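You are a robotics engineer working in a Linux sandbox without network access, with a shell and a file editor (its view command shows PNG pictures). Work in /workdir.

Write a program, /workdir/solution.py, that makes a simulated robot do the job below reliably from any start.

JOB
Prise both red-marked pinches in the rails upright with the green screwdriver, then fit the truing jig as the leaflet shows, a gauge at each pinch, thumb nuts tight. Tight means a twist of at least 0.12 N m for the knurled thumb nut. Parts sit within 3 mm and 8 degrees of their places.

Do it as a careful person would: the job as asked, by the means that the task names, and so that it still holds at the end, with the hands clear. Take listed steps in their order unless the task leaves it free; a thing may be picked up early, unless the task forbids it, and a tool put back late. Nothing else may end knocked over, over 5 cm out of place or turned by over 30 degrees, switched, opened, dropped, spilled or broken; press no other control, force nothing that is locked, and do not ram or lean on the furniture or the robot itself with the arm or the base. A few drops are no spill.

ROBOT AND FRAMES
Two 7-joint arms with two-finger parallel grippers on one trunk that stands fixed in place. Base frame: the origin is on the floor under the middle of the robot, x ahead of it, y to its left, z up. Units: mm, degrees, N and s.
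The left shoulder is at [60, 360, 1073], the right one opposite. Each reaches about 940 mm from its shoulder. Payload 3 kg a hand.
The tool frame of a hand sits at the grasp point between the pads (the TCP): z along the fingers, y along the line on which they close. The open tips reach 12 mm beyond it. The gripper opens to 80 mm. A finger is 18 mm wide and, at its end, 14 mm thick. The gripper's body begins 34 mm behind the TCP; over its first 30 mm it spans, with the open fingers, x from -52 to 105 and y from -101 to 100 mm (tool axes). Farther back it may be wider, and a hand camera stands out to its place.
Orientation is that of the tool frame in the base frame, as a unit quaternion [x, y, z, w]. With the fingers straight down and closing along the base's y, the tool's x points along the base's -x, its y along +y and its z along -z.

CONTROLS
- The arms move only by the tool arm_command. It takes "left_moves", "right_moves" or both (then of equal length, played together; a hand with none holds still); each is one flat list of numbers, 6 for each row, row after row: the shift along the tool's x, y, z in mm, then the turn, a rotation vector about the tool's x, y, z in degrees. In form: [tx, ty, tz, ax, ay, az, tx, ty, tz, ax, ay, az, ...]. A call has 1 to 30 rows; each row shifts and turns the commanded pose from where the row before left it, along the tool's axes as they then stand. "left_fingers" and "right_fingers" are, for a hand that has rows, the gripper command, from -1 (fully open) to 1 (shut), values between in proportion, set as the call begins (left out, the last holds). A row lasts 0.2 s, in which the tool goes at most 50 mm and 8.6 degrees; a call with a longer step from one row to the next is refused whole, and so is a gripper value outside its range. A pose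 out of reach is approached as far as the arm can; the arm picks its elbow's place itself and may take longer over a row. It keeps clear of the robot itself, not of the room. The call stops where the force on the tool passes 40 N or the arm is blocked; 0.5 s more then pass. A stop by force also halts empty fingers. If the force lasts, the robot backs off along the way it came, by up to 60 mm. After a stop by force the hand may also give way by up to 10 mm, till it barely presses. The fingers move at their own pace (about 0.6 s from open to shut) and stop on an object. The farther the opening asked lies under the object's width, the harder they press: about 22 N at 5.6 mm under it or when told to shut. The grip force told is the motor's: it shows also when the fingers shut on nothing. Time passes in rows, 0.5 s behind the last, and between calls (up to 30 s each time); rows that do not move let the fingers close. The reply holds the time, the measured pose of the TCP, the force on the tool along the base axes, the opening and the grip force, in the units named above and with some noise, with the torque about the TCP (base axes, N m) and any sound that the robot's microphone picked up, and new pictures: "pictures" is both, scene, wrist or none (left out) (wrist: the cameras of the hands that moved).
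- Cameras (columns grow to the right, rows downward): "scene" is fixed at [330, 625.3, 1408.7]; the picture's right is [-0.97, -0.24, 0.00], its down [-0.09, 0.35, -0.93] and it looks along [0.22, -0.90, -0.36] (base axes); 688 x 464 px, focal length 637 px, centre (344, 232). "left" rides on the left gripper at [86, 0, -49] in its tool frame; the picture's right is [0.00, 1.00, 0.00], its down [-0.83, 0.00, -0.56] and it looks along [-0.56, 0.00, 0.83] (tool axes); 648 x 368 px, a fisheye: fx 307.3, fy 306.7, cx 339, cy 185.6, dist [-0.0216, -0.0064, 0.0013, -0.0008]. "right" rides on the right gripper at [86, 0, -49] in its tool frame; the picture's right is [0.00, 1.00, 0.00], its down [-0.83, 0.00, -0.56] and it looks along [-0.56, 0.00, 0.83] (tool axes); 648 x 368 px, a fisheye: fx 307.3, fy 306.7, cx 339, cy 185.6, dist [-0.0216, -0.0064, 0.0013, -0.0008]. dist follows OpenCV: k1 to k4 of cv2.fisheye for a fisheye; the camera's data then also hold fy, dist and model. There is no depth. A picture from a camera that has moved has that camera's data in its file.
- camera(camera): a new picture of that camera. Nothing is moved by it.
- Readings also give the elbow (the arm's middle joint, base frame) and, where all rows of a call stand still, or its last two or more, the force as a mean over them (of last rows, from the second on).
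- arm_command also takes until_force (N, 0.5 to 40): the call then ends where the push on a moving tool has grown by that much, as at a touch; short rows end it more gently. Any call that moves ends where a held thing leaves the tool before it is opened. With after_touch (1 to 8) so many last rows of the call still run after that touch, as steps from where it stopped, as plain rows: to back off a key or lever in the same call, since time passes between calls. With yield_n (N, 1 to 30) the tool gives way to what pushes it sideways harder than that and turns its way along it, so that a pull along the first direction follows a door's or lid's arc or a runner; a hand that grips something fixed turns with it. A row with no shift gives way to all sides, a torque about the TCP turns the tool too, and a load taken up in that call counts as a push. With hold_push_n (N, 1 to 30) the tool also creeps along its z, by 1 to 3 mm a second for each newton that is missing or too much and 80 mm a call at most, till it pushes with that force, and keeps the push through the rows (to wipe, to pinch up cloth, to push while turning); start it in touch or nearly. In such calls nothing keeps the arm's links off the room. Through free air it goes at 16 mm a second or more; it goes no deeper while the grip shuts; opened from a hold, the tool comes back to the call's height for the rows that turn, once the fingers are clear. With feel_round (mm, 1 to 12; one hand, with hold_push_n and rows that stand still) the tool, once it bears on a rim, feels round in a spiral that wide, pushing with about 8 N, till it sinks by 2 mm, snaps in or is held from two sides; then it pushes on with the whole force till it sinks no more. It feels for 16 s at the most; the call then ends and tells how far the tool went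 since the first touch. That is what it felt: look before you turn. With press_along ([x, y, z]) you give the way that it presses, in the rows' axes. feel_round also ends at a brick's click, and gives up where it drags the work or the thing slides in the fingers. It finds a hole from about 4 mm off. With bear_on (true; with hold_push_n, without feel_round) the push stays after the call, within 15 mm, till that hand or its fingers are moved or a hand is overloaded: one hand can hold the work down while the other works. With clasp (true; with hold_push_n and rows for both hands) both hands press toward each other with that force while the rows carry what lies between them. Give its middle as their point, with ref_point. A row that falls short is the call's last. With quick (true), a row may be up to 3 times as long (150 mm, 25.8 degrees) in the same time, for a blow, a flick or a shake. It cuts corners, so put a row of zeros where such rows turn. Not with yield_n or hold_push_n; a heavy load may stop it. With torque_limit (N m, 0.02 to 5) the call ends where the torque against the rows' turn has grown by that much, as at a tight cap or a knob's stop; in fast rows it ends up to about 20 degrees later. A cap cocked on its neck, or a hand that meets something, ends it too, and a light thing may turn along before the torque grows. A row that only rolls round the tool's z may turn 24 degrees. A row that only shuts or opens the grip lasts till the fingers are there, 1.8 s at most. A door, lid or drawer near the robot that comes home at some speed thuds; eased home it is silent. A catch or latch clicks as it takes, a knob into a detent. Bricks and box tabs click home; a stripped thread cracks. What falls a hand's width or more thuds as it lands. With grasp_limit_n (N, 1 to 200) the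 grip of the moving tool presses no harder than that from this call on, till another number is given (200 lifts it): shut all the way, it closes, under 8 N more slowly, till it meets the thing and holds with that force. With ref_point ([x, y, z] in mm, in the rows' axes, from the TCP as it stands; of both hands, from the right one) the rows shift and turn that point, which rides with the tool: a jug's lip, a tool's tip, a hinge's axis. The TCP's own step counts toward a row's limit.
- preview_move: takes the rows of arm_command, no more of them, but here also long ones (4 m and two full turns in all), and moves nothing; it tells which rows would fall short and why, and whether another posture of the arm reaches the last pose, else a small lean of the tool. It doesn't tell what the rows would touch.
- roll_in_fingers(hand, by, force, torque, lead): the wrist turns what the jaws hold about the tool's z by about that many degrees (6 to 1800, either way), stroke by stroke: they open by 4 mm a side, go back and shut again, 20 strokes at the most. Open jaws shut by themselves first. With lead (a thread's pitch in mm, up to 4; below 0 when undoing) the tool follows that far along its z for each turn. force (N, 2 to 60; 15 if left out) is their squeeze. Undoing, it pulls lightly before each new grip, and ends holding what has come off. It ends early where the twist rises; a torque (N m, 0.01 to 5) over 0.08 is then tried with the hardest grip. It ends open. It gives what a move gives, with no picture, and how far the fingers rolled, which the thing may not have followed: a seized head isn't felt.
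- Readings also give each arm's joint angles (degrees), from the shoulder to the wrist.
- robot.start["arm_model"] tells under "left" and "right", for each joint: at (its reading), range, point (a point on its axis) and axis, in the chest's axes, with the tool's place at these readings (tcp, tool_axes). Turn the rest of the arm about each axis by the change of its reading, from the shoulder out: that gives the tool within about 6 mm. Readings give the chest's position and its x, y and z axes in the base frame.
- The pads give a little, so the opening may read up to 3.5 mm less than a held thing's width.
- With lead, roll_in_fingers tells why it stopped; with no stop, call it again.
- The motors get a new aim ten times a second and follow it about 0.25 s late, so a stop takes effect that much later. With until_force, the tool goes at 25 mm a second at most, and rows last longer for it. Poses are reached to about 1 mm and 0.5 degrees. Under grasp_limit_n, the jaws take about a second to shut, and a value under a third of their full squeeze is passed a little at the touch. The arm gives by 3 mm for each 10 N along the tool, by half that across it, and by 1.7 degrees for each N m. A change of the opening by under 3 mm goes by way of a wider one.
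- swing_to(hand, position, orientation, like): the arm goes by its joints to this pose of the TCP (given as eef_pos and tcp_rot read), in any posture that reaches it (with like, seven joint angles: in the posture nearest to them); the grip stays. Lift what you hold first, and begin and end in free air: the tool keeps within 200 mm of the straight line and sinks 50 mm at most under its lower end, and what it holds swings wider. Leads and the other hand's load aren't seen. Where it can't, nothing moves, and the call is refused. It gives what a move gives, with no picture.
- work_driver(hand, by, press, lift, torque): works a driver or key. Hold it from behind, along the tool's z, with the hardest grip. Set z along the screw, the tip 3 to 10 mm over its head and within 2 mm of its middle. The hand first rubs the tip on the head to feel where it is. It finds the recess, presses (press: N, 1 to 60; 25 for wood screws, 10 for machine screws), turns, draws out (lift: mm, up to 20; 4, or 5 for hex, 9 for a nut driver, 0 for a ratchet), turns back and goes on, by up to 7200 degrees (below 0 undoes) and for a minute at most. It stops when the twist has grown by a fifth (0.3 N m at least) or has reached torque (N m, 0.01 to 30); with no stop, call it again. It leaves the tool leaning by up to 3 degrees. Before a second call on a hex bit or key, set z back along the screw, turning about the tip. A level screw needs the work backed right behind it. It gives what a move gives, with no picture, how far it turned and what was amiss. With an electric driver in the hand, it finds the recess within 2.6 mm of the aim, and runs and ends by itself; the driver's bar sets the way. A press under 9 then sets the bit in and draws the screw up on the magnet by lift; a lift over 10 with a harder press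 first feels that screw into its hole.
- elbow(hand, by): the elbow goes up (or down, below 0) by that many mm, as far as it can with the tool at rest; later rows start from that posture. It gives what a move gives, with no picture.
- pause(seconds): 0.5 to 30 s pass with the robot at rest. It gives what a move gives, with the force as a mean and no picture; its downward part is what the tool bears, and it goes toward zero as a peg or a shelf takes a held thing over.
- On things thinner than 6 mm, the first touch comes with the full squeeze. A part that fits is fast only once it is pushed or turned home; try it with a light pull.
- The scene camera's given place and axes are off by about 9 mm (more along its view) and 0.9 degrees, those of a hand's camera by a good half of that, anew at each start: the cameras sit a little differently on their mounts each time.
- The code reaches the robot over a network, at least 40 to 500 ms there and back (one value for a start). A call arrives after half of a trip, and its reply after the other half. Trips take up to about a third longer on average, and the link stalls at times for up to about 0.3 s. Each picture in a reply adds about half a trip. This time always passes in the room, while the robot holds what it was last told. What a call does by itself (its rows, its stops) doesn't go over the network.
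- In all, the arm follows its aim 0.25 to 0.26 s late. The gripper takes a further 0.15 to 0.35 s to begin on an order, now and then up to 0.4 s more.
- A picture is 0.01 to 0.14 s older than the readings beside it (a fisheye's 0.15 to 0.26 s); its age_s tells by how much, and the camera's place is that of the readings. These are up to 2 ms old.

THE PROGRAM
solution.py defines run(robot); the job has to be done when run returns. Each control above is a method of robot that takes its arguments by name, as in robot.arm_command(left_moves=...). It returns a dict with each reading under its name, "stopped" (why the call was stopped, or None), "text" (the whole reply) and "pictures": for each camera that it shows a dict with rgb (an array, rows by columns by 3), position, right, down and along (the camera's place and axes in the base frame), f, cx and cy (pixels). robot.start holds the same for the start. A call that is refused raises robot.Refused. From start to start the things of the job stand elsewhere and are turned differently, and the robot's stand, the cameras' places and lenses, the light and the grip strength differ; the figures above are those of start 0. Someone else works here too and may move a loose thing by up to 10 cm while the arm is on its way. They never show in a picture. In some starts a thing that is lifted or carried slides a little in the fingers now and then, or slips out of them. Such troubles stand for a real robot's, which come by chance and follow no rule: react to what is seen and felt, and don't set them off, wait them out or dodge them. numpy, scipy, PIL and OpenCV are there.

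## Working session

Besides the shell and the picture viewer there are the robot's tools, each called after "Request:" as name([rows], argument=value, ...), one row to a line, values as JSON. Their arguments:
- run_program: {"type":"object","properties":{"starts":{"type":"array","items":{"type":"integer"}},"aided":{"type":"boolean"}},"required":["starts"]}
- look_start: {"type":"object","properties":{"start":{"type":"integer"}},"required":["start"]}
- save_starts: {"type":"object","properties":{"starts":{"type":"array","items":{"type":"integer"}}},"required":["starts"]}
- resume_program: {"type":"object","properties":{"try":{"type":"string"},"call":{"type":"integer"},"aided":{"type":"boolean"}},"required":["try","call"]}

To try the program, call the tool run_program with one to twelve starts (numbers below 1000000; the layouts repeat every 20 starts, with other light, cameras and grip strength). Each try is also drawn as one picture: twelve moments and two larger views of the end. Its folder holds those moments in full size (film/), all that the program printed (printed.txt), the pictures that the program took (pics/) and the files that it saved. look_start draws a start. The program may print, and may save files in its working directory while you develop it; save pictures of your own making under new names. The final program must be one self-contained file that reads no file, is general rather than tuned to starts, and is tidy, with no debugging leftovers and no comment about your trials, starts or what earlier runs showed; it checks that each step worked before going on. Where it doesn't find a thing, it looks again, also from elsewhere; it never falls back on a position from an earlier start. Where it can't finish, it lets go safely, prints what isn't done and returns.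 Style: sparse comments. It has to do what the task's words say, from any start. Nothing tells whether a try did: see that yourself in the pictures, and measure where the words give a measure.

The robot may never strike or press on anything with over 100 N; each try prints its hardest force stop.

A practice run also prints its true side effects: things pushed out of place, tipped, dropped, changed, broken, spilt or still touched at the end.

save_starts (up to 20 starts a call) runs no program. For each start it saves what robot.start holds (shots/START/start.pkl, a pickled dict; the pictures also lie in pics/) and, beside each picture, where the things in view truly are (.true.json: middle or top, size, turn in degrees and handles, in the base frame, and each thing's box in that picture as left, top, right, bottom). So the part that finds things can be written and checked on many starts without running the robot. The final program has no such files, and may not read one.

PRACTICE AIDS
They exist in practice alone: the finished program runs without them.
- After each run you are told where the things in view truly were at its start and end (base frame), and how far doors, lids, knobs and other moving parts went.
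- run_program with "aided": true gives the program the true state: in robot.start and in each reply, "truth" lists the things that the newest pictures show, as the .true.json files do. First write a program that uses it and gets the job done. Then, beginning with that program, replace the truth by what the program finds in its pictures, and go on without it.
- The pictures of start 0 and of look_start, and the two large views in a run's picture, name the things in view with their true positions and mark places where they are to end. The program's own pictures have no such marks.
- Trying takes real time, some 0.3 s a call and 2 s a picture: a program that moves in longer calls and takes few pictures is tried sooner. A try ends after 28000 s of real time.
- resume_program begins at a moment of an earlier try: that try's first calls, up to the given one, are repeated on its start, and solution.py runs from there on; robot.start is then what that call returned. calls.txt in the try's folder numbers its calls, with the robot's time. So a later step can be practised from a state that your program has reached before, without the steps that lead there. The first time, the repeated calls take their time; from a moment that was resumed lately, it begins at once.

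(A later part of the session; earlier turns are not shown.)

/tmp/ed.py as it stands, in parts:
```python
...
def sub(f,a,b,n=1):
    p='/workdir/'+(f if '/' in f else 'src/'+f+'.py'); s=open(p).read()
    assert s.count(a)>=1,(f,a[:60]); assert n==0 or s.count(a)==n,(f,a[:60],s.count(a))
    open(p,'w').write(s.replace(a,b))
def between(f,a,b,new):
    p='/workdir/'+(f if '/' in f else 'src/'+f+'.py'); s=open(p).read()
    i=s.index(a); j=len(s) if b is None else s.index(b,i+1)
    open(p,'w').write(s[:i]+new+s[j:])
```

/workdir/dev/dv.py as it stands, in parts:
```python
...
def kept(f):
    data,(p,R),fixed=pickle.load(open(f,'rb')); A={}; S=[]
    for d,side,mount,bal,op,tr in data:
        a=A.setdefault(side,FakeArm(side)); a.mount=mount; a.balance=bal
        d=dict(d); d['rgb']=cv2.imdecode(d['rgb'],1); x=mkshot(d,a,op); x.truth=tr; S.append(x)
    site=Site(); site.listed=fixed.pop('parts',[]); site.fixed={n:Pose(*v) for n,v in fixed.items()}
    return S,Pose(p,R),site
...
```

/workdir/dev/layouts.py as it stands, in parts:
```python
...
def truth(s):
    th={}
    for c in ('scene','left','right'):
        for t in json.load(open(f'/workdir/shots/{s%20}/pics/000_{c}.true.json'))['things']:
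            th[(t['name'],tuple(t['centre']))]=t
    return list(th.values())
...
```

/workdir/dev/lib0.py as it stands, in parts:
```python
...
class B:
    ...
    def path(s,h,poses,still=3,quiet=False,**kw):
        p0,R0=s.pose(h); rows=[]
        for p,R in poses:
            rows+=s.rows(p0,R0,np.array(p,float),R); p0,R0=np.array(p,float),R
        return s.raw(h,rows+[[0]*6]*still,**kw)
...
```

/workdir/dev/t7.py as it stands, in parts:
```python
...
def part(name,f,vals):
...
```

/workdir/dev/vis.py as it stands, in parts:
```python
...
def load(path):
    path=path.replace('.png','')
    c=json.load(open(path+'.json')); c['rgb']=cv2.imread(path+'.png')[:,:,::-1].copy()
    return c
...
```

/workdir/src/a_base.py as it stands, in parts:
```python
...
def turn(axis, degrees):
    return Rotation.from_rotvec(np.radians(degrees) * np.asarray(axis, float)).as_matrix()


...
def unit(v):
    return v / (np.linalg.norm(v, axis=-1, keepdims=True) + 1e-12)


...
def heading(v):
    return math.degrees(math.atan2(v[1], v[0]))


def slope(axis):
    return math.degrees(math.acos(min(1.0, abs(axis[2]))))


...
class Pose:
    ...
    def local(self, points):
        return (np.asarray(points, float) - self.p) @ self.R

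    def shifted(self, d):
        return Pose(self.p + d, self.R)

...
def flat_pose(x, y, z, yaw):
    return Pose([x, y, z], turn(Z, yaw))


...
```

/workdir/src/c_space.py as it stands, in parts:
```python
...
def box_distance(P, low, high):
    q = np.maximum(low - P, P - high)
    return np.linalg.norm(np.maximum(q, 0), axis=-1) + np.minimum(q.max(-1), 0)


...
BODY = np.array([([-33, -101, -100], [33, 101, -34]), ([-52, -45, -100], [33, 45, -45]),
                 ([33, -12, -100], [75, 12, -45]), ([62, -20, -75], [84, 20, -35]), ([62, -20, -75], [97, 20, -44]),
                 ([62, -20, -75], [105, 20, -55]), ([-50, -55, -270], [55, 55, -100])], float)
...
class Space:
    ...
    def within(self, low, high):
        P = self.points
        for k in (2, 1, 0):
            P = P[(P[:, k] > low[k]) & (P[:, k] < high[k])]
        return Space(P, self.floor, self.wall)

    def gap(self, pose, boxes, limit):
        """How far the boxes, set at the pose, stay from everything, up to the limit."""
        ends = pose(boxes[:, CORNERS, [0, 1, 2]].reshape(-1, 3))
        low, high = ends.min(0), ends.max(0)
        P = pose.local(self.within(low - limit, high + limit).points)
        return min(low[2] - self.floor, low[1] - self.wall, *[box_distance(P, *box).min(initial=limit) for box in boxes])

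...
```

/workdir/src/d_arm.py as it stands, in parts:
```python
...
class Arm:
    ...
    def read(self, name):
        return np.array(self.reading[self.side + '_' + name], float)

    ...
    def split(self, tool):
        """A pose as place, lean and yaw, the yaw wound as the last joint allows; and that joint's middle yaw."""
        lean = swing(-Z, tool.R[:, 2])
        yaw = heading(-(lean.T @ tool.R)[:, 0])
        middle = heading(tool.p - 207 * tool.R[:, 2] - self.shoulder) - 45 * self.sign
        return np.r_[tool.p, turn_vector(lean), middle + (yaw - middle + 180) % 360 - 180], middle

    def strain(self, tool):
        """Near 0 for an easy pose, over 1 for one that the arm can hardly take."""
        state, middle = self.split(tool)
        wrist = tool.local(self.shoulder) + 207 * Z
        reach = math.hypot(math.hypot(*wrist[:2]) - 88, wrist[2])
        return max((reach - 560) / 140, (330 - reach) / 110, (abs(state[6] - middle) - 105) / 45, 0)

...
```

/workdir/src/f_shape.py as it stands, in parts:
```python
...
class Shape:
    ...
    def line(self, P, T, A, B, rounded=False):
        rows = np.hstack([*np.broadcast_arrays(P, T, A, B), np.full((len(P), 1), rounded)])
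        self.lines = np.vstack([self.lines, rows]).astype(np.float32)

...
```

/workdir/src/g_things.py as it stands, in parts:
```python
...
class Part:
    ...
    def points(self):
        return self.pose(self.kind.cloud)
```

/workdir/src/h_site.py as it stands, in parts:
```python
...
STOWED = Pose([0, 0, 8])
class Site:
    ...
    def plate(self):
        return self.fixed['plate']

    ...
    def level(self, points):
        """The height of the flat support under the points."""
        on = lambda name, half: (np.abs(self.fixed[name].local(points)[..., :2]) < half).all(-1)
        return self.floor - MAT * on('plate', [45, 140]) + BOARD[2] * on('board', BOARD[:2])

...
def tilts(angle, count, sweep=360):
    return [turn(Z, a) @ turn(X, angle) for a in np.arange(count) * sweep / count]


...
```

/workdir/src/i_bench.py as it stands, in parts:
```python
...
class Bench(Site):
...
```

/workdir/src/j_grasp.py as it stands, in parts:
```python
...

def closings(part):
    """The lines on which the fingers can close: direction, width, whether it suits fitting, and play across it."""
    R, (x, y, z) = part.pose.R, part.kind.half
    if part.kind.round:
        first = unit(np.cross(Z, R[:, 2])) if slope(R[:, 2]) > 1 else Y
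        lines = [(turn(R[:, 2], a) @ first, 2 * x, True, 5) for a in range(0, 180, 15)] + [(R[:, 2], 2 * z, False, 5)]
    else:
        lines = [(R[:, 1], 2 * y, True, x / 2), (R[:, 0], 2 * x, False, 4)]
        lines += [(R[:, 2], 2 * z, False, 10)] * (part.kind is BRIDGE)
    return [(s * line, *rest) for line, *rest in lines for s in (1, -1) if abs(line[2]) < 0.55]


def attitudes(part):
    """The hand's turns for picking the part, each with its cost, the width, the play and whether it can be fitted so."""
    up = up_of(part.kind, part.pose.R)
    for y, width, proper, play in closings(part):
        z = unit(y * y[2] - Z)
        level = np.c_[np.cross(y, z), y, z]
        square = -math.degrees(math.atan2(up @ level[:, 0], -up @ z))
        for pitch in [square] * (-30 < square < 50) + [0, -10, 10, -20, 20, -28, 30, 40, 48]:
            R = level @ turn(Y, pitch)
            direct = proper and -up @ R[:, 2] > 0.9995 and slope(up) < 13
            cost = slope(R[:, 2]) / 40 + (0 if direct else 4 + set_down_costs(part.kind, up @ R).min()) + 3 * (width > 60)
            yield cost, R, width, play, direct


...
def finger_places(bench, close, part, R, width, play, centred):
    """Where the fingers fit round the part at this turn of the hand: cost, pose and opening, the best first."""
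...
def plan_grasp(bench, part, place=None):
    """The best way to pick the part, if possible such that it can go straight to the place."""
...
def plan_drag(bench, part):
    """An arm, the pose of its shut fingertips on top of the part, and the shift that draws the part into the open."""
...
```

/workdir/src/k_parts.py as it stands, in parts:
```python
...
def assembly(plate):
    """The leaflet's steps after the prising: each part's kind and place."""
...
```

```bash
cd /workdir; cat src/l_driver.py src/z_run.py dev/debug.py dev/dv.py dev/layouts.py dev/ed.py; ls dev data data/*
```

```text
# ---------------------------------------------------------------- prising

HANDLE_GRIP = 180.0
LEANS = (14, 3, 17, 5, 22, 6, 22)


def driver_at(bench, x, y, z, yaw, lean=0.0):
    return bench.plate @ Pose([x, y, z], turn(Y, lean) @ turn(Z, yaw))


def take_driver(bench):
    """Draws the screwdriver from its stand, gripped so that the arm reaches both pinches."""
    stowed = bench.fixed['driver']
    arm = bench.use(min(bench.arms, key=lambda arm: np.linalg.norm(stowed.p - arm.shoulder)))
    work = [driver_at(bench, 0, y, z, -90 * arm.sign, lean) for y in (PINCH, -PINCH) for z, lean in ((70, 0), (0, 22), (0, -22))]
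    grips = [Pose(HANDLE_GRIP * Z, hand_turn(0, -pitch)) for pitch in range(0, 50, 5)]
    grip = min(grips, key=lambda g: max(0.55, *[arm.strain(p @ g) for p in work + [stowed.shifted(125 * Z)]]))
    tool = stowed @ grip
    note('driver grip', round(slope(tool.R[:, 2])))
    for _ in range(3):
        arm.grip(50)
        if not bench.go(arm, tool.shifted(55 * Z - 15 * tool.R[:, 2])):
            continue
        arm.settle(tool.shifted(35 * Z - 10 * tool.R[:, 2]), 1)
        arm.probe(tool, 6)
        arm.settle(tool, 0.8)
        if abs(arm.grip(0) - 27.5) < 2.5:
            held = arm.tool.inverse() @ bench.fixed.pop('driver')
            arm.load = Part(DRIVER, Pose(held.p * [1, 0, 1], grip.R.T))
            arm.load.width = arm.opening
            arm.follow([arm.tool.shifted(125 * Z)], step=8)
            return arm
        arm.grip(50)
        arm.follow([tool.shifted(70 * Z)], step=12)
    raise Trouble('the screwdriver could not be gripped')


def measure_driver(bench, arm):
    """Has the other hand's camera see where the tip is."""
    other = bench.other(arm)
    if not bench.go(arm, arm.holding_at(driver_at(bench, -40, 0, 75, -90 * arm.sign))) or not still_held(arm):
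        raise Trouble('the screwdriver could not be carried')
    shots = bench.looks(other, arm.held(30 * Z), 3, slants=(65,), distances=(190, 240))
    bench.park(other)
    score, pose = DRIVER.shape.refine(arm.held, shots, [2, 2, 1, 1, 1, 2], (3, 2, 2, 1, 1, 0, 0, 0, 0, 0))
    note('driver', len(shots), round(score, 2), arm.held.local(pose.p), turn_vector(arm.held.R.T @ pose.R), keep(shots, 'driver', arm.held))
    if len(shots) > 1 and score > DRIVER.least:
        arm.load.pose = arm.tool.inverse() @ pose


def pinch_angle(bench, arm, side):
    """How far the red piece of rail leans into the groove, seen from straight above."""
    for shot in bench.looks(bench.use(arm), bench.plate([0, side * PINCH, RAIL_TOP]), 1, slants=(0, 15), distances=(130, 170)):
        across = steps(-6, 8, 0.1)
        red = shot.plan(shot.rgb @ np.float32([1, -0.5, -0.5]), bench.plate, -side * across, side * PINCH + steps(-11, 11, 1), RAIL_TOP)
        red = np.median(red, 1)
        edge = across[np.argmax(red > red.max() / 2)]
        note('pinch', side, round(edge, 2), round(red.max()), bench.plate.local(shot.eye.p), flaps([shot]))
        if red.max() > 15:
            return math.degrees((3.0 - edge) / (RAIL_TOP - 3))
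    return None


def prise(bench, arm, side):
    """Slides the blade along the groove into the pinch at this end, and levers the bent rail back."""
    yaw, y = -90 * arm.sign, side * PINCH
    at = lambda x, y, z: arm.holding_at(driver_at(bench, x, y, z, yaw))
    tip = lambda: bench.plate.local(arm.held.p)
    if not bench.go(arm, at(0, y - 27 * side, 65)):
        return False
    arm.settle(at(0, y - 27 * side, RAIL_TOP + 6))
    done = arm.probe(at(0, y - 27 * side, -3), 3) and tip()[2] < 9
    note('floor', tip(), done)
    if done:
        arm.load.pose = arm.tool.inverse() @ arm.held.shifted(Z * (3 - tip()[2]))
        arm.settle(at(0, y - 27 * side, 15))
        arm.follow([at(4 * side, y - 27 * side, 15), at(4 * side, y, 15), at(2.5 * side, y, 12)], step=4)
        arm.press(11, -arm.held.R[:, 2])
        done = tip()[2] < 11
        note('wedged', tip(), done)
    lean = 0
    for goal in LEANS + (0,) if done else ():
        count = math.ceil(abs(goal - lean) / 2)
        row = np.r_[0, 0, 0, bench.plate.R[:, 1] @ arm.tool.R * side * (lean - goal) / count]
        pivot = [float(v) for v in arm.load.pose(3 * Z)]
        if goal:
            arm.press(11, -arm.held.R[:, 2], [row] * count + [STILL] * 3, ref_point=pivot)
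        else:
            arm.command([row] * count + [STILL] * 3, ref_point=pivot)
        note('lean', goal, tip(), moment(arm), arm.reading['stopped'])
        lean = goal
    arm.follow([arm.tool.shifted(Z * (65 - tip()[2]) - side * X)], step=8)
    return done


def stow_driver(bench, arm):
    """Puts the screwdriver back into its stand."""
    stowed = bench.fixed['stand'] @ STOWED
    entry = POST[2] - STOWED.p[2]
    at = lambda x, y, z: arm.holding_at(stowed @ Pose([x, y, z]))
    height = lambda: arm.held.p[2] - stowed.p[2]
    for _ in range(3):
        measure_driver(bench, arm)
        if not bench.go(arm, at(0, 0, entry + 18)):
            continue
        for x, y in [(0, 0), (1.3, 0), (-1.3, 0), (0, 2), (0, -2), (2.6, 0), (-2.6, 0)]:
            arm.settle(at(x, y, entry + 4), 0.4)
            arm.probe(at(x, y, entry - 12), 3)
            note('stow', x, y, round(height() - entry, 1), stowed.local(arm.held.p))
            if height() < entry - 8:
                arm.probe(at(x, y, -3), 6)
                note('stow', round(height(), 1), stowed.local(arm.held.p))
                if height() < 25:
                    arm.load, bench.fixed['driver'] = None, stowed
                    arm.grip(50)
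                    arm.follow([arm.tool.shifted(55 * Z - 15 * arm.tool.R[:, 2])], step=10)
                    return
            arm.follow([arm.tool.shifted(Z * (entry + 4 - height()))], step=8)
    raise Trouble('the screwdriver did not go back into its stand')


def straighten(bench):
    arm = take_driver(bench)
    for side in (1, -1):
        for attempt in range(4):
            if attempt or side > 0:
                measure_driver(bench, arm)
            if prise(bench, arm, side):
                angle = pinch_angle(bench, bench.other(arm), side)
                bench.use(arm)
                if angle is not None and angle < 2.5:
                    break
        else:
            raise Trouble('a pinch did not come upright')
    stow_driver(bench, arm)


def run(robot):
    bench = Bench(robot)
    try:
        bench.survey()
        straighten(bench)
        for kind, place in assembly(bench.plate):
            fit(bench, kind, place)
    except (Trouble, robot.Refused) as trouble:
        print('Not done:', trouble)
    for arm in bench.arms:
        bench.park(arm)


import pickle, time
np.set_printoptions(suppress=True, precision=1, linewidth=250, legacy='1.25')
STATE = {}
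NAMES = {'spacer': SPACER, 'ball roller': ROLLER, 'knurled thumb nut': NUT, 'groove gauge': GAUGE, 'roller bridge': BRIDGE, 'green flat screwdriver': DRIVER}
_shoot, _run, _init, _command = Arm.shoot, run, Bench.__init__, Arm.command


def shoot(self):
    reply = self.robot.camera(camera=self.side)
    shot = Shot(reply['pictures'][self.side], self)
    shot.truth = reply.get('truth') or []
    STATE['n'] = STATE.get('n', 0) + 1
    STATE['calls'] = STATE.get('calls', 0) + 1
    return shot


def command(self, rows, **options):
    stopped = _command(self, rows, **options)
    STATE['t'] = self.reading['time_s']
    if stopped and not any(k in options for k in ('until_force', 'feel_round')) or stopped and 'limit' in stopped:
        note('!!', self.side, stopped[:110], self.tool.p)
    return stopped


def init(self, robot):
    _init(self, robot)
    STATE['bench'] = self


Arm.shoot, Bench.__init__, Arm.command = shoot, init, command


def note(*words):
    with open('log.txt', 'a') as f:
        print('%4d' % STATE.get('t', 0), *words, file=f)


def check(part, shots):
    T = [t for s in shots for t in s.truth if NAMES.get(t['name']) is part.kind]
    if not T:
        return ''
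    c = part.pose([0, 0, -6.5] if part.kind is GAUGE else [0, 0, 0])
    t = min(T, key=lambda t: np.linalg.norm(c - t['centre']))
    return 'TRUE%s t%d' % (np.array(t['centre']) - c, t['tilt'])


def report(bench, shots):
    note('parts', len(bench.parts), 'shots', len(shots))
    for p in bench.parts + bench.suspects:
        note('   ', p.kind.name, bench.plate.local(p.pose.p), round(slope(p.pose.R[:, 2])), round(p.score, 2), check(p, shots), '?' * (p in bench.suspects))
    if len(bench.parts) < 11:
        keep(shots, 'survey', bench.plate)


def keep(shots, tag, pose):
    b = STATE['bench']
    STATE['k'] = STATE.get('k', 0) + 1
    data = [(dict(s.lens, rgb=cv2.imencode('.png', s.rgb)[1]), s.arm.side, s.arm.mount, s.arm.balance, s.opening, s.truth) for s in shots]
    pickle.dump((data, (pose.p, pose.R), dict({n: (p.p, p.R) for n, p in b.fixed.items()}, parts=[(p.kind.name, p.pose.p, p.pose.R, p.fitted) for p in b.parts])), open('%s%03d.pkl' % (tag, STATE['k']), 'wb'))
    return ''


def flaps(shots):
    return {t['name'][:4]: t['now'] for s in shots for t in s.truth if 'pinched' in t['name']}


def moment(arm):
    F, T = arm.read('contact_force') + [0, 0, 1.2], arm.read('wrist_torque')
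    return 'M %.2f F %.1f' % ((T + np.cross(arm.tool.p - arm.held.p, F) / 1000)[1], F @ arm.held.R[:, 2])


def run(robot):
    t = time.time()
    try:
        _run(robot)
    finally:
        note('end: real %d s, cpu %d s, %d pictures' % (time.time() - t, time.process_time(), STATE.get('n', 0)))
import sys,pickle,glob,time; sys.path.insert(0,'/workdir/dev')
import numpy as np
np.set_printoptions(suppress=True,linewidth=200,precision=2)
for f in sorted(glob.glob('/workdir/src/[a-y]_*.py')): exec(compile(open(f).read(),f,'exec'),globals())
MOUNT=np.array([[0,1,0],[-.8266,0,-.5629],[-.5629,0,.8266]]).T
class FakeArm:
    def __init__(s,side): s.side=side; s.mount=np.zeros(6); s.opening=40; s.balance=np.ones(3,np.float32)
def mkshot(d,arm,opening=40):
    R=np.array([d['right'],d['down'],d['along']]).T@MOUNT.T
    arm.tool=Pose(np.array(d['position'])-R@LENS,R); arm.opening=opening
    return Shot(d,arm)
def save(n,im): cv2.imwrite('/workdir/v/'+n+'.png',np.ascontiguousarray(np.clip(im,0,255).astype(np.uint8)[:,:,::-1]))
def tile(ims,cols):
    ims=list(ims)
    while len(ims)%cols: ims.append(ims[0]*0)
    return np.vstack([np.hstack(ims[i:i+cols]) for i in range(0,len(ims),cols)])
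def top(shot,frame,x0,x1,y0,y1,z,s,g=0):
    xs=np.arange(x1,x0,-1/s); ys=np.arange(y1,y0,-1/s)
    im=np.clip(shot.plan(shot.rgb,frame,xs,ys,z),0,255).astype(np.uint8)
    if g:
        for x in range(int(np.ceil(x0/g))*g,int(x1)+1,g):
            r=int(round((x1-x)*s)); cv2.line(im,(0,r),(8,r),(0,255,255)); cv2.putText(im,str(x),(9,r+4),0,.35,(0,255,255))
            for y in range(int(np.ceil(y0/g))*g,int(y1)+1,g):
                c=int(round((y1-y)*s)); im[max(r-1,0):r+1,max(c-1,0):c+1]=(0,255,255)
        for y in range(int(np.ceil(y0/g))*g,int(y1)+1,g):
            c=int(round((y1-y)*s)); cv2.putText(im,str(y),(c-12,12),0,.35,(0,255,255))
    return im
import layouts,os
def dataset(s,cal=True):
    D,T=pickle.load(open(f'/workdir/data/d{s}.pkl','rb'))
    A={h:FakeArm(h) for h in('left','right')}; S=[]
    for t,h,d,tr in D:
        d=dict(d); d['rgb']=cv2.imdecode(d['rgb'],1); x=mkshot(d,A[h],80); x.tag=t; x.truth=tr; S.append(x)
    o=np.r_[layouts.plate(s),972]; f=f'/workdir/data/cal{s}.pkl'
    if not cal: return S,Pose(o),T
    if not os.path.exists(f):
        plate,ok=calibrate([x for x in S if x.tag in('over','cal','sur')],Pose(o))
        print(s,ok,plate.p-o,round(heading(plate.R[:,0]),2),A['left'].mount,A['right'].mount)
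        pickle.dump((plate.p,plate.R,A['left'].mount,A['right'].mount),open(f,'wb'))
    p,R,A['left'].mount,A['right'].mount=pickle.load(open(f,'rb'))
    for x in S: x.remount()
    for a in A.values(): balance_colours(a,[x for x in S if x.tag=='cal'],Pose(p,R))
    return S,Pose(p-[0,0,.8],R),T
SETS=sorted(int(f.split('/d')[-1][:-4]) for f in glob.glob('/workdir/data/d[0-9]*.pkl'))
def kept(f):
    data,(p,R),fixed=pickle.load(open(f,'rb')); A={}; S=[]
    for d,side,mount,bal,op,tr in data:
        a=A.setdefault(side,FakeArm(side)); a.mount=mount; a.balance=bal
        d=dict(d); d['rgb']=cv2.imdecode(d['rgb'],1); x=mkshot(d,a,op); x.truth=tr; S.append(x)
    site=Site(); site.listed=fixed.pop('parts',[]); site.fixed={n:Pose(*v) for n,v in fixed.items()}
    return S,Pose(p,R),site
def overlay(shot,shape,pose,centre,half,zoom,gamma=1.0,dots=True):
    c=shot.project(np.array([centre]))[0]
    M=np.array([[zoom,0,(half-c[0])*zoom],[0,zoom,(half-c[1])*zoom]])
    im=cv2.warpAffine((255*(shot.rgb/255.)**gamma).astype(np.uint8),M,(int(2*half*zoom),)*2,flags=cv2.INTER_CUBIC)
    if shape is not None and dots:
        P,T,A,B,r=np.split(shape.lines,[3,6,9,12],axis=1); e=pose.local(shot.eye.p)
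        a,b=((e-P)*A).sum(1)>0,((e-P)*B).sum(1)>0
        for u in shot.project(pose(P[np.where(r[:,0]>0,a^b,a|b)]))@M[:,:2].T+M[:,2]: cv2.circle(im,tuple(np.int32(u+.5)),1,(255,0,255),-1)
    return im
import json,pickle,numpy as np
def truth(s):
    th={}
    for c in ('scene','left','right'):
        for t in json.load(open(f'/workdir/shots/{s%20}/pics/000_{c}.true.json'))['things']:
            th[(t['name'],tuple(t['centre']))]=t
    return list(th.values())
def plate(s):
    t=[t for t in truth(s) if 'screwdriver' in t['name']][0]
    return np.array(t['centre'][:2])-[30,225]
if __name__=='__main__':
    import collections
    D=collections.defaultdict(list)
    for s in range(20):
        p=plate(s); T=truth(s)
        print(s,p,len([t for t in T if t['name'] in('spacer','ball roller','groove gauge','knurled thumb nut','roller bridge')]),end=' | ')
        for t in T:
            if 'size' in t: D[t['name']].append(list(np.array(t['centre'][:2])-p)+[t['centre'][2],t['yaw']])
    print()
    for k,v in D.items(): print(k,np.min(v,0),np.max(v,0))
import re
def sub(f,a,b,n=1):
    p='/workdir/'+(f if '/' in f else 'src/'+f+'.py'); s=open(p).read()
    assert s.count(a)>=1,(f,a[:60]); assert n==0 or s.count(a)==n,(f,a[:60],s.count(a))
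    open(p,'w').write(s.replace(a,b))
def between(f,a,b,new):
    p='/workdir/'+(f if '/' in f else 'src/'+f+'.py'); s=open(p).read()
    i=s.index(a); j=len(s) if b is None else s.index(b,i+1)
    open(p,'w').write(s[:i]+new+s[j:])
data/cal20.pkl
data/cal21.pkl
data/cal22.pkl
data/cal23.pkl
data/cal25.pkl
data/cal26.pkl
data/cal27.pkl
data/cal28.pkl
data/cal30.pkl
data/cal31.pkl
data/d20.pkl
data/d21.pkl
data/d22.pkl
data/d23.pkl
data/d25.pkl
data/d26.pkl
data/d27.pkl
data/d28.pkl
data/d30.pkl
data/d31.pkl
data/exp1.pkl
data/pre0.pkl
data/pre0cal.pkl
data/pre2.pkl
data/pre2cal.pkl
data/pre4.pkl
data/pre4cal.pkl

data:
cal20.pkl
cal21.pkl
cal22.pkl
cal23.pkl
cal25.pkl
cal26.pkl
cal27.pkl
cal28.pkl
cal30.pkl
cal31.pkl
d20.pkl
d21.pkl
d22.pkl
d23.pkl
d25.pkl
d26.pkl
d27.pkl
d28.pkl
d30.pkl
d31.pkl
exp1.pkl
pre0.pkl
pre0cal.pkl
pre2.pkl
pre2cal.pkl
pre4.pkl
pre4cal.pkl
r016
r018

data/r016:
driver002.pkl
pinch003.pkl
pinch004.pkl
survey001.pkl

data/r018:
40
41
42
43
44
45
46
47
48
49

dev:
cal0.py
cal1.py
cal_s0_left.pkl
col.pkl
collect.py
cov.py
debug.py
dv.py
ed.py
exp1.py
geo.py
ik.py
layouts.py
lib0.py
o0
o1
pool.py
prelim.py
sheet.py
t1.py
t10.py
t11.py
t12.py
t13.py
t14.py
t15.py
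t16.py
t2.py
t20.py
t21.py
t22.py
t23.py
t24.py
t25.py
t26.py
t3.py
t4.py
t5.py
t6.py
t7.py
t8.py
t9.py
vis.py
```

View /workdir/start0/pics/000_scene.png

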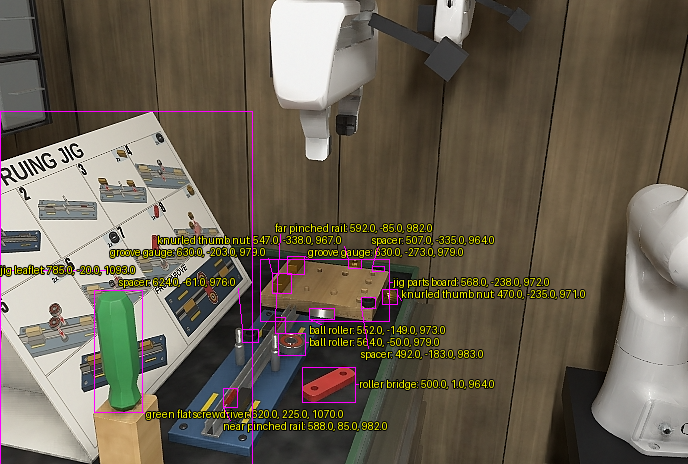

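```bash
cd /workdir; cat dev/t8.py; cat dev/t26.py; python3 -c "
import sys; sys.path.insert(0,'dev')
import layouts
for t in layouts.truth(9): print(t)
"; ls data/r018/*; ls runs | tail -15
```

```text
from layouts import *
ab={'spacer':'S','ball roller':'R','groove gauge':'G','knurled thumb nut':'N','roller bridge':'B'}
for s in range(20):
    p=plate(s); T=truth(s); b=[t for t in T if 'board' in t['name']][0]
    print(s,p.astype(int),'bd',(np.array(b['centre'][:2])-p).astype(int),int(b['yaw']+90),' '.join('%s(%d,%d,%d%s%s)'%(ab[t['name']],t['centre'][0]-p[0],t['centre'][1]-p[1],t['centre'][2]-960,' t%d'%t['tilt'] if t['tilt'] else '',' y%d'%t['yaw'] if ab[t['name']] in 'GB' else '') for t in sorted(T,key=lambda t:t['name']) if t['name'] in ab))
exec(open('/workdir/dev/dv.py').read())
NAMES = {'spacer': SPACER, 'ball roller': ROLLER, 'knurled thumb nut': NUT, 'groove gauge': GAUGE, 'roller bridge': BRIDGE}
def rate(p,S):
    T=[t for s in S for t in s.truth if NAMES.get(t['name']) is p.kind]
    c=p.pose([0,0,-6.5] if p.kind is GAUGE else [0,0,0]); return min([np.linalg.norm(c-t['centre']) for t in T]+[99])
if __name__=='__main__':
  for f in sys.argv[1:]:
    S,plate,site=kept(f); t=time.time()
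    find_parts(site,S,KINDS,site.spots(2.2),'edge' in f)
    d=lambda p:'%s%.2f/%d(%.0f)'%(p.kind.name[0],p.score,slope(p.pose.R[:,2]),rate(p,S))
    print(f[-17:],len(site.parts),'%.0fs'%(time.time()-t),*map(d,site.parts),'| ?',*map(d,site.suspects))
{'name': 'groove gauge', 'centre': [580.0, -203.0, 979.0], 'size': [40.0, 16.0, 27.0], 'yaw': -90.0, 'tilt': 0, 'foot_top_z': [966.0, 993.0], 'box': [459, 100, 499, 121]}
{'name': 'groove gauge', 'centre': [735.0, -276.0, 973.0], 'size': [40.0, 16.0, 27.0], 'yaw': -166.0, 'tilt': 0, 'foot_top_z': [960.0, 987.0], 'box': [387, 200, 406, 238]}
{'name': 'spacer', 'centre': [603.0, -156.0, 964.0], 'size': [20.0, 20.0, 8.0], 'yaw': -164.0, 'tilt': 180, 'foot_top_z': [960.0, 968.0], 'box': [494, 116, 511, 135]}
{'name': 'spacer', 'centre': [510.0, 46.0, 976.0], 'size': [20.0, 20.0, 8.0], 'yaw': 84.0, 'tilt': 0, 'foot_top_z': [972.0, 980.0], 'box': [618, 74, 632, 92]}
{'name': 'ball roller', 'centre': [423.0, 52.0, 965.0], 'size': [35.0, 35.0, 11.0], 'yaw': 61.0, 'tilt': 0, 'foot_top_z': [960.0, 971.0], 'box': [614, 4, 647, 48]}
{'name': 'ball roller', 'centre': [430.0, -93.0, 965.0], 'size': [35.0, 35.0, 11.0], 'yaw': -87.0, 'tilt': 0, 'foot_top_z': [960.0, 971.0], 'box': [544, -25, 586, 21]}
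{'name': 'spacer', 'centre': [417.0, -157.0, 964.0], 'size': [20.0, 20.0, 8.0], 'yaw': -126.0, 'tilt': 0, 'foot_top_z': [960.0, 968.0], 'box': [508, -41, 537, -14]}
{'name': 'spacer', 'centre': [613.0, -76.0, 964.0], 'size': [20.0, 20.0, 8.0], 'yaw': -24.0, 'tilt': 0, 'foot_top_z': [960.0, 968.0], 'box': [541, 128, 557, 146]}
{'name': 'roller bridge', 'centre': [459.0, 104.0, 964.0], 'size': [24.0, 72.0, 9.0], 'yaw': 105.0, 'tilt': 0, 'foot_top_z': [960.0, 969.0], 'box': [622, 21, 663, 91]}
{'name': 'knurled thumb nut', 'centre': [517.0, -157.0, 967.0], 'size': [22.0, 22.0, 15.0], 'yaw': 31.0, 'tilt': 0, 'foot_top_z': [960.0, 975.0], 'box': [508, 45, 530, 70]}
{'name': 'knurled thumb nut', 'centre': [554.0, -326.0, 967.0], 'size': [22.0, 22.0, 15.0], 'yaw': 97.0, 'tilt': 0, 'foot_top_z': [960.0, 975.0], 'box': [352, 63, 376, 87]}
{'name': 'green flat screwdriver', 'centre': [570.0, 225.0, 1070.0], 'size': [205.0, 28.0, 28.0], 'yaw': 47.0, 'tilt': 90, 'foot_top_z': [968.0, 1173.0]}
{'name': 'jig parts board', 'centre': [518.0, -238.0, 972.0], 'size': [136.0, 170.0, 25.0], 'yaw': -90.0, 'tilt': 0, 'foot_top_z': [960.0, 985.0], 'box': [371, -43, 548, 134]}
{'name': 'near pinched rail', 'centre': [538.0, 85.0, 982.0], 'moves': 'turns', 'axis': [0.0, 1.0, 0.0], 'pivot': [536.0, 85.0, 975.0], 'now': 18.0, 'shut_open': [-2.0, 24.0], 'box': [631, 103, 643, 113]}
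{'name': 'far pinched rail', 'centre': [542.0, -85.0, 982.0], 'moves': 'turns', 'axis': [0.0, -1.0, 0.0], 'pivot': [544.0, -85.0, 975.0], 'now': 18.0, 'shut_open': [-2.0, 24.0], 'box': [553, 87, 577, 95]}
{'name': 'jig leaflet', 'centre': [735.0, -20.0, 1093.0], 'size': [420.0, 193.0, 265.0], 'yaw': -90.0, 'tilt': 0, 'foot_top_z': [960.0, 1225.0], 'box': [399, 148, 674, 432]}
data/r018/40:
driver001.pkl
driver002.pkl
forget003.pkl
log.txt
search004.pkl

data/r018/41:
driver001.pkl
driver002.pkl
log.txt
search003.pkl

data/r018/42:
driver002.pkl
driver003.pkl
forget005.pkl
forget007.pkl
forget008.pkl
forget009.pkl
forget011.pkl
forget013.pkl
forget014.pkl
forget016.pkl
log.txt
search004.pkl
search006.pkl
search010.pkl
search012.pkl
search015.pkl
search017.pkl
survey001.pkl

data/r018/43:
driver002.pkl
driver003.pkl
log.txt
search004.pkl
survey001.pkl

data/r018/44:
log.txt
survey001.pkl

data/r018/45:
driver001.pkl
driver002.pkl
load003.pkl
load004.pkl
log.txt

data/r018/46:
driver001.pkl
driver002.pkl
load003.pkl
load004.pkl
load005.pkl
load006.pkl
load007.pkl
load008.pkl
load009.pkl
load010.pkl
load011.pkl
load012.pkl
load013.pkl
load014.pkl
load015.pkl
load016.pkl
load017.pkl
load018.pkl
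load019.pkl
load020.pkl
load021.pkl
load022.pkl
load023.pkl
load024.pkl
load025.pkl
load026.pkl
load027.pkl
load028.pkl
load029.pkl
load030.pkl
log.txt

data/r018/47:
driver002.pkl
driver003.pkl
log.txt
survey001.pkl

data/r018/48:
driver001.pkl
driver002.pkl
load003.pkl
log.txt

data/r018/49:
driver001.pkl
driver002.pkl
forget004.pkl
load003.pkl
log.txt
search005.pkl
013_start31
014_start0
015_start24
016_start24
017_start22
018_start40
018_start41
018_start42
018_start43
018_start44
018_start45
018_start46
018_start47
018_start48
018_start49
```

```bash
cd /workdir; OMP_NUM_THREADS=1 python3 - <<'E'
exec(open('/workdir/dev/dv.py').read())
S,p,site=kept('data/r018/49/search005.pkl')
for n,f in site.fixed.items(): print(n,site.plate.local(f.p),heading(f.R[:,0]))
print(site.listed[:2])
S,p,site=kept('data/r018/47/driver002.pkl')
for n,f in site.fixed.items(): print(n,site.plate.local(f.p),heading(f.R[:,0]))
E
cd dev; python3 t8.py; ls ../shots | tr '\n' ' '
```

```text
plate [0. 0. 0.] -0.08874160042998527
leaflet [ 99.36 -17.74 -12.  ] -0.00040829499608215623
stand [ 30.06 225.19 -12.  ] 0.799159964753003
tray [ 81.02 -19.49 -12.  ] -0.01088380178622198
board [ -21.87 -237.61  -12.  ] 0.0011867627974555498
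driver [ 30.06 225.19  -4.  ] 0.799159964753003
[]
plate [0. 0. 0.] 0.017735802997668634
leaflet [ 99.48 -21.18 -12.  ] 0.11970888179438231
stand [ 30.4  224.96 -12.  ] 0.23807722422651134
tray [ 80.74 -19.96 -12.  ] 0.005056934636475727
board [ -35.77 -258.15  -12.  ] -2.7847266052134763
0 [590   0] bd [ -22 -238] 0 R(-26,-50,19 t5) R(-38,-149,13 t29) G(40,-203,19 y-90) G(40,-273,19 y-90) N(-120,-235,11 t90) N(-43,-338,7) B(-90,1,4 y147) S(-83,-335,4) S(32,-327,4) S(34,-61,16) S(-98,-183,23)
1 [540   0] bd [ -37 -245] 1 R(-138,-287,20 t18) R(47,-334,10 t17) G(24,-209,19 y-89) G(25,-279,19 y-89) N(8,-155,11 t90) N(-15,-280,26) B(-99,111,4 y169) S(-81,-58,4 t180) S(-93,-7,4) S(-79,-124,4) S(-111,-335,4 t180)
2 [ 590 -100] bd [ -34 -262] 1 R(31,70,17) R(-88,34,5) G(27,-226,19 y-89) G(100,-322,13 y-43) N(-28,-257,26) N(-12,-297,26) B(-83,129,4 y-121) S(-81,-64,4) S(64,-28,4) S(-129,-126,4) S(8,-339,4)
3 [440   0] bd [ -22 -238] 0 R(-65,103,5) R(27,39,19 t5) G(40,-203,19 y-90) G(23,-324,13 y-14) N(-64,-144,7) N(-37,-319,7) B(-35,244,4 y5) S(-125,142,4) S(-101,23,4) S(74,-199,4) S(-117,-314,4)
4 [540   0] bd [ -37 -245] 1 R(-114,125,5) R(-92,-14,5) G(24,-209,19 y-89) G(25,-279,19 y-89) N(26,-135,19) N(-15,-280,26) B(-77,219,4 y161) S(40,-322,4 t180) S(127,-292,4) S(-65,-96,4) S(-125,-117,4)
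5 [590   0] bd [ -22 -238] 0 R(-118,-123,5) R(-135,-319,12 t26) G(40,-203,19 y-90) G(96,-328,13 y-111) N(-20,-174,26) N(0,-341,7) B(-71,237,4 y100) S(-129,-183,4) S(81,-85,4 t180) S(118,-267,4) S(-46,-337,4)
6 [440   0] bd [ -22 -238] 0 R(60,-100,12 t23) R(59,-41,12 t23) G(40,-203,19 y-90) G(151,-302,13 y89) N(0,-203,26) N(91,-337,7) B(-63,227,4 y-54) S(-72,156,4) S(-60,-141,4) S(-92,-342,4) S(83,-263,4)
7 [490 -50] bd [ -36 -259] -3 R(-71,24,5) R(122,-293,5) G(72,-140,13 y108) G(25,-297,19 y-93) N(-59,-82,11 t90) N(-77,-290,26) B(-74,234,4 y6) S(-112,-26,4) S(-88,-173,4) S(22,85,16) S(-125,-332,4)
8 [540   0] bd [ -22 -238] 0 R(-82,41,5) R(63,-143,5) G(76,-216,13 y95) G(40,-273,19 y-90) N(-19,-119,21 t9) N(-38,-297,26) B(-116,205,4 y-31) S(-132,-106,4) S(-31,13,16) S(26,-26,16) S(105,-280,4)
9 [540   0] bd [ -22 -238] 0 R(-117,52,5) R(-110,-93,5) G(40,-203,19 y-90) G(195,-276,13 y-166) N(-23,-157,7) N(14,-326,7) B(-81,104,4 y105) S(63,-156,4 t180) S(-30,46,16) S(-123,-157,4) S(73,-76,4)
10 [540   0] bd [ -14 -238] -3 R(-69,-110,5) R(57,-86,12 t26) G(50,-206,19 y-93) G(46,-276,19 y-93) N(-23,-232,26) N(10,-319,7) B(-95,-11,4 y-170) S(-111,-205,4) S(113,-266,4) S(25,-27,16) S(70,-332,4 t180)
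11 [540 -50] bd [ -22 -238] 0 R(-110,62,5) R(114,-300,5) G(40,-203,19 y-90) G(40,-273,19 y-90) N(-116,-186,11 t90) N(-71,-333,11 t90) B(-87,113,4 y122) S(-34,-102,16) S(-31,73,16) S(31,-92,16) S(-118,-145,4)
12 [540   0] bd [ -33 -229] -1 R(-129,-225,17 t90) R(-62,-75,5) G(30,-195,19 y-91) G(114,-270,13 y104) N(-17,-149,17 t23) N(10,-342,12 t34) B(-106,65,4 y-13) S(118,-329,4) S(44,-332,4 t180) S(-67,-280,23) S(-127,-120,4)
13 [ 540 -100] bd [ -22 -238] 0 R(84,-270,5) R(40,20,17) G(66,-127,13 y-81) G(40,-273,19 y-90) N(-24,-155,7) N(-62,-272,26) B(-53,197,4 y-4) S(-20,-103,18 t9) S(-131,32,4) S(-90,18,4) S(-75,-324,4)
14 [490   0] bd [ -22 -238] 0 R(-116,-113,5) R(-125,-221,10 t18) G(76,-154,8 t90 y125) G(72,-326,13 y-56) N(-40,-174,26) N(12,-335,7) B(-117,121,4 y6) S(74,-13,4) S(112,-275,4) S(-31,-92,16) S(17,15,18 t11)
15 [490 -50] bd [ -31 -247] -6 R(-62,-133,11 t21) R(-124,-29,5) G(64,-135,13 y52) G(154,-265,13 y-24) N(-51,-246,26) N(-13,-284,26) B(-60,213,4 y19) S(78,-261,4) S(-67,-82,4) S(-123,-98,4) S(-102,26,4)
16 [540   0] bd [ -22 -238] 0 R(41,-133,17) R(-104,-105,5) G(40,-203,19 y-90) G(94,-321,13 y-121) N(7,-246,26) N(24,-328,7) B(-64,284,4 y-77) S(59,-264,23) S(-125,-206,4) S(23,64,16) S(-17,-153,4)
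17 [440   0] bd [ -22 -238] 0 R(-81,-331,5) R(-53,-84,14 t31) G(160,-271,13 y-4) G(103,-312,13 y-73) N(31,-125,19) N(22,-333,7) B(-59,172,4 y-83) S(-85,65,4) S(46,-258,23) S(18,43,18 t10) S(19,-16,18 t9)
18 [440 -50] bd [ -22 -238] 0 R(-84,118,5) R(0,-334,5) G(56,-144,13 y70) G(84,-329,13 y-22) N(-41,-248,26) N(0,-273,26) B(-52,266,4 y27) S(140,-278,4) S(-30,-61,16) S(87,-234,9 t90) S(-119,-137,4)
19 [490 -50] bd [ -22 -238] 0 R(-9,-146,18 t114) R(-105,-68,5) G(40,-203,19 y-90) G(40,-332,13 y-67) N(-43,-249,26) N(-124,-294,7 t180) B(-81,207,4 y8) S(74,-190,4) S(-65,-62,4 t180) S(106,-288,4) S(-25,-21,16)
0 1 10 11 12 13 14 15 16 17 18 19 2 3 4 5 6 7 8 9 
```

```bash
cd /workdir; cat > dev/harness.py <<'E'
exec(open('/workdir/dev/dv.py').read())
def note(*a): pass
def keep(*a): return ''
NAMES = {'spacer': SPACER, 'ball roller': ROLLER, 'knurled thumb nut': NUT, 'groove gauge': GAUGE, 'roller bridge': BRIDGE}
class FakeRobot:
    def __init__(s,n): s.start=pickle.load(open(f'/workdir/shots/{n%20}/start.pkl','rb'))
def make_bench(n):
    b=Bench(FakeRobot(n)); o=np.r_[layouts.plate(n),972.]; T=layouts.truth(n)
    bd=[t for t in T if 'board' in t['name']][0]
    b.fixed=dict(plate=Pose(o),leaflet=Pose(o+[99,-20,-12]),stand=Pose(o+[30,225,-12]),tray=Pose(o+[80.5,-20,-12]),board=flat_pose(*bd['centre'][:2],960,bd['yaw']+90))
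    b.fixed['driver']=b.fixed['stand']@STOWED; b.surveyed=True
    for t in T:
        k=NAMES.get(t['name'])
        if not k: continue
        c=np.array(t['centre'],float); tilt=t['tilt']
        if k.round:
            c[2]=np.mean(t['foot_top_z']); 
            if tilt>90: tilt=180-tilt
            if tilt:
                pts=cKDTree(b.points())
                def bad(R):
                    P=Pose(c,R)(k.cloud); inner=Pose(c,R)(k.cloud*0.85)
                    return np.maximum(0,b.level(inner)-inner[:,2]).sum()+(box_distance(Pose(c,R).local(pts.data[pts.query_ball_point(c,30)].reshape(-1,3)),-k.half*0.7,k.half*0.7)<0).sum()
                R=min(tilts(tilt,36),key=bad)
            else: R=np.eye(3)
            pose=Pose(c,R)
        elif k is BRIDGE: pose=flat_pose(c[0],c[1],964.5,t['yaw']+90)
        else:
            R=turn(Z,t['yaw'])@turn(X,tilt); pose=Pose(c+6.5*R[:,2],R)
        b.parts.append(Part(k,pose,0.6))
    for a in b.arms:
        a.reading=dict(a.reading); a.reading[a.side+'_eef_pos']=a.rest.p; a.reading[a.side+'_tcp_rot']=[0,1,0,0]
    return b
def desc(b,p): 
    return '%s(%d,%d,%d t%d)'%(p.kind.name[:2],*(b.plate.local(p.pose.p)+[0,0,12]),slope(p.pose.R[:,2]))
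if __name__=='__main__':
  for n in map(int,sys.argv[1:]):
    b=make_bench(n); places={}
    for k,pl in assembly(b.plate): places.setdefault(k,pl)
    out=[]
    for p in b.parts:
        t=time.time(); g=plan_grasp(b,p,places[p.kind]); t=time.time()-t
        if g and g.direct and g.cost<9: continue
        if g: out.append('%s %.0f%s %.0fs'%(desc(b,p),g.cost,'D'*int(g.direct),t)); continue
        t1=time.time(); d=plan_drag(b,p); t1=time.time()-t1
        if d:
            old=p.pose; p.pose=p.pose.shifted(d[2]); g=plan_grasp(b,p,places[p.kind]); p.pose=old
        out.append('%s NONE %.0fs drag %.0fs %s'%(desc(b,p),t,t1,d and (d[2][:2].round(),round(slope(d[1].R[:,2])),g and round(g.cost))))
    print(n,' | '.join(out),flush=True)
E
export OMP_NUM_THREADS=1; (timeout 550 python3 dev/harness.py 0 1 2 3 4 5 6 7 8 9 > /tmp/h1.txt 2>&1 &  timeout 550 python3 dev/harness.py 10 11 12 13 14 15 16 17 18 19 > /tmp/h2.txt 2>&1; wait); cat /tmp/h1.txt /tmp/h2.txt
```

```text
0 ro(-38,-149,13 t29) 8 2s | sp(34,-61,16 t0) 12 7s | br(-90,1,4 t0) 10 1s | th(-120,-235,10 t89) 19 1s
1 ro(-138,-287,20 t17) 8 2s | ro(47,-334,10 t16) 6 0s | th(8,-155,11 t89) 10 1s
2 ga(100,-322,19 t0) 6 0s
3 ga(23,-324,19 t0) 8 1s | ro(27,39,19 t4) 15 6s | br(-35,244,4 t0) 16 1s
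4 br(-77,219,4 t0) 8 0s
5 ro(-135,-319,12 t26) 12 2s | sp(118,-267,4 t0) 12 1s
6 ro(60,-100,11 t23) NONE 4s drag 1s (array([ 12., -21.]), 0, None) | ro(59,-41,12 t23) 10 10s | br(-63,227,4 t0) 10 0s
7 ga(72,-140,19 t0) 6 0s | sp(22,85,16 t0) 13 6s | sp(-125,-332,4 t0) NONE 2s drag 1s (array([35., -6.]), 0, 4) | br(-74,234,4 t0) 8 0s | th(-59,-82,10 t89) 17 1s
8 ga(76,-216,19 t0) 7 0s | sp(-31,13,16 t0) 14 5s | sp(26,-26,16 t0) 15 5s | th(-19,-119,21 t8) 7 2s
9 ga(195,-276,19 t0) 8 0s | sp(63,-156,4 t0) NONE 3s drag 2s (array([ 8., 23.]), 0, 2) | sp(-30,46,16 t0) 15 7s
10 ga(50,-206,25 t0) 5 0s | sp(113,-266,4 t0) 12 2s | ro(57,-86,12 t26) 9 5s | sp(25,-27,16 t0) 16 5s | br(-95,-11,4 t0) 9 1s
11 sp(-31,73,16 t0) 13 6s | sp(31,-92,16 t0) 13 5s | th(-116,-186,10 t89) 15 1s | th(-71,-333,10 t89) 9 0s
12 ga(114,-270,19 t0) 7 0s | ro(-129,-225,17 t89) NONE 1s drag 1s None | th(-17,-149,16 t23) 8 2s | th(10,-342,12 t34) 13 1s
13 ga(66,-127,19 t0) 7 1s | sp(-20,-103,17 t8) 16 4s | ro(40,20,17 t0) 13 7s | br(-53,197,4 t0) 10 0s
14 ga(81,-150,8 t89) NONE 0s drag 1s None | sp(74,-13,4 t0) NONE 7s drag 2s (array([ -0., -24.]), 0, 2) | sp(112,-275,4 t0) 11 2s | ro(-125,-221,10 t17) NONE 3s drag 1s None | sp(17,15,17 t10) NONE 5s drag 3s (array([28., 23.]), 0, 13) | br(-117,121,4 t0) 8 0s
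15 ga(64,-135,19 t0) 8 1s | ga(154,-265,19 t0) 9 0s | ro(-62,-133,11 t20) 13 3s | br(-60,213,4 t0) 9 0s
16 sp(23,64,16 t0) 13 6s
17 ga(160,-271,19 t0) 8 0s | ro(-53,-84,14 t31) 9 6s | sp(18,43,17 t9) NONE 5s drag 1s (array([24.,  0.]), 0, 11) | sp(19,-16,17 t8) NONE 5s drag 2s None
18 ga(56,-144,19 t0) NONE 1s drag 1s (array([15., 18.]), 0, 6) | sp(140,-278,4 t0) 12 1s | sp(87,-234,9 t89) 21 1s | br(-52,266,4 t0) 11 0s
19 ro(-9,-146,17 t66) 10 1s | sp(-25,-21,16 t0) 17 5s | br(-81,207,4 t0) 8 0s
```

```bash
cd /workdir; tail -qn1 data/r018/*/log.txt; cat > dev/t27.py <<'E'
exec(open('/workdir/dev/harness.py').read().split("if __name__")[0])
for n,nm,xy in ((14,'ro',(-125,-221)),(6,'ro',(60,-100)),(12,'ro',(-129,-225)),(18,'ga',(56,-144))):
    b=make_bench(n); p=min(b.parts,key=lambda p:np.linalg.norm(b.plate.local(p.pose.p)[:2]-xy))
    print(n,desc(b,p),p.pose.R[:,2],[ (t['yaw'],t['size'],t['foot_top_z']) for t in layouts.truth(n) if 'size' in t and np.linalg.norm(t['centre']-p.pose.p)<10])
    space=b.space(without=p); close=space.within(p.pose.p-70,p.pose.p+70); res=[]
    for cost,R,width,play,direct in attitudes(p):
        F=finger_places(b,close,p,R,width,play,False)
        if F: 
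            t=F[0][1]; res.append((round(cost,1),round(F[0][0],1),round(heading(R[:,1])),round(slope(R[:,2])),round(space.gap(t,BODY,12),1),[round(a.strain(t),2) for a in b.arms]))
    print(len(res),sorted(res,key=lambda r:-r[4])[:4])
E
OMP_NUM_THREADS=1 python3 dev/t27.py
```

```text
2174 end: real 3109 s, cpu 850 s, 185 pictures
1415 end: real 1960 s, cpu 106 s, 129 pictures
1991 end: real 2576 s, cpu 254 s, 245 pictures
 794 end: real 1242 s, cpu 172 s, 97 pictures
 204 end: real 283 s, cpu 32 s, 33 pictures
1609 end: real 2072 s, cpu 104 s, 129 pictures
3566 end: real 4563 s, cpu 233 s, 238 pictures
1284 end: real 2100 s, cpu 498 s, 129 pictures
1593 end: real 2064 s, cpu 161 s, 129 pictures
1200 end: real 1904 s, cpu 462 s, 121 pictures
14 ro(-125,-221,10 t17) [ 0.   -0.31  0.95] [(-18.0, [35.0, 35.0, 11.0], [959.0, 982.0])]
0 []
6 ro(60,-100,11 t23) [ 0.   -0.39  0.92] [(-109.0, [35.0, 35.0, 11.0], [958.0, 985.0])]
36 [(np.float64(5.2), np.float64(9.6), -28, 41, np.float64(-12.5), [0.64, np.float64(1.58)]), (np.float64(4.7), np.float64(12.7), 137, 25, np.float64(-12.7), [np.float64(0.81), 0]), (np.float64(4.7), np.float64(12.7), -43, 25, np.float64(-12.7), [0.5, np.float64(1.18)]), (np.float64(4.9), np.float64(8.5), -28, 32, np.float64(-14.2), [0.57, np.float64(1.55)])]
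12 ro(-129,-225,17 t89) [ 0.94 -0.34  0.  ] [(92.0, [35.0, 35.0, 11.0], [952.0, 1002.0])]
0 []
18 ga(56,-144,19 t0) [0. 0. 1.] [(70.0, [40.0, 16.0, 27.0], [960.0, 987.0])]
20 [(np.float64(5.0), np.float64(2.0), 160, 28, np.float64(-2.8), [np.float64(1.5), 0]), (np.float64(4.4), np.float64(6.2), 160, 10, np.float64(-3.7), [np.float64(1.43), 0]), (np.float64(4.7), np.float64(2.0), 160, 20, np.float64(-3.7), [np.float64(1.47), 0]), (np.float64(4.4), np.float64(6.2), -20, 10, np.float64(-3.7), [0.65, np.float64(1.49)])]
```

```bash
cd /workdir; python3 - <<'E'
exec(open('/workdir/dev/ed.py').read())
between('dev/harness.py',"                pts=cKDTree","                R=min(tilts","""                Q=b.points(); Q=Q[np.linalg.norm(Q-c,axis=1)<30].reshape(-1,3)
                def bad(R):
                    L=Pose(c,R).local(Q); d=np.maximum(np.hypot(L[:,0],L[:,1])-k.half[0],np.abs(L[:,2])-k.half[2])
                    return np.maximum(0,-d).sum()
""")
sub('dev/harness.py',"tilts(tilt,36)","tilts(tilt,72)")

between('j_grasp','def closings(part):','def attitudes(part):','''def closings(part):
    """The lines on which the fingers can close: direction, whether it suits fitting, play across it, and cost."""
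    R, x = part.pose.R, part.kind.half[0]
    if part.kind.round:
        first = unit(np.cross(Z, R[:, 2])) if slope(R[:, 2]) > 1 else Y
        lines = [(turn(R[:, 2], a) @ first, True, 5, 0) for a in range(0, 180, 15)] + [(R[:, 2], False, 5, 0)]
    else:
        lines = [(R[:, 1], True, x / 2, 0), (R[:, 0], False, 4, 0), (R[:, 2], False, x / 3, 2)]
        lines += [(turn(Z, a) @ R[:, 0], False, 2, 5) for a in (-28, -14, 14, 28) if part.kind is GAUGE]
    return [(s * line, *rest) for line, *rest in lines for s in (1, -1) if abs(line[2]) < 0.55]


''')
E
sed -n 30,50p src/j_grasp.py
```

```text
    else:
        lines = [(R[:, 1], True, x / 2, 0), (R[:, 0], False, 4, 0), (R[:, 2], False, x / 3, 2)]
        lines += [(turn(Z, a) @ R[:, 0], False, 2, 5) for a in (-28, -14, 14, 28) if part.kind is GAUGE]
    return [(s * line, *rest) for line, *rest in lines for s in (1, -1) if abs(line[2]) < 0.55]


def attitudes(part):
    """The hand's turns for picking the part, each with its cost, the width, the play and whether it can be fitted so."""
    up = up_of(part.kind, part.pose.R)
    for y, width, proper, play in closings(part):
        z = unit(y * y[2] - Z)
        level = np.c_[np.cross(y, z), y, z]
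        square = -math.degrees(math.atan2(up @ level[:, 0], -up @ z))
        for pitch in [square] * (-30 < square < 50) + [0, -10, 10, -20, 20, -28, 30, 40, 48]:
            R = level @ turn(Y, pitch)
            direct = proper and -up @ R[:, 2] > 0.9995 and slope(up) < 13
            cost = slope(R[:, 2]) / 40 + (0 if direct else 4 + set_down_costs(part.kind, up @ R).min()) + 3 * (width > 60)
            yield cost, R, width, play, direct


def placings(kind, place):
```

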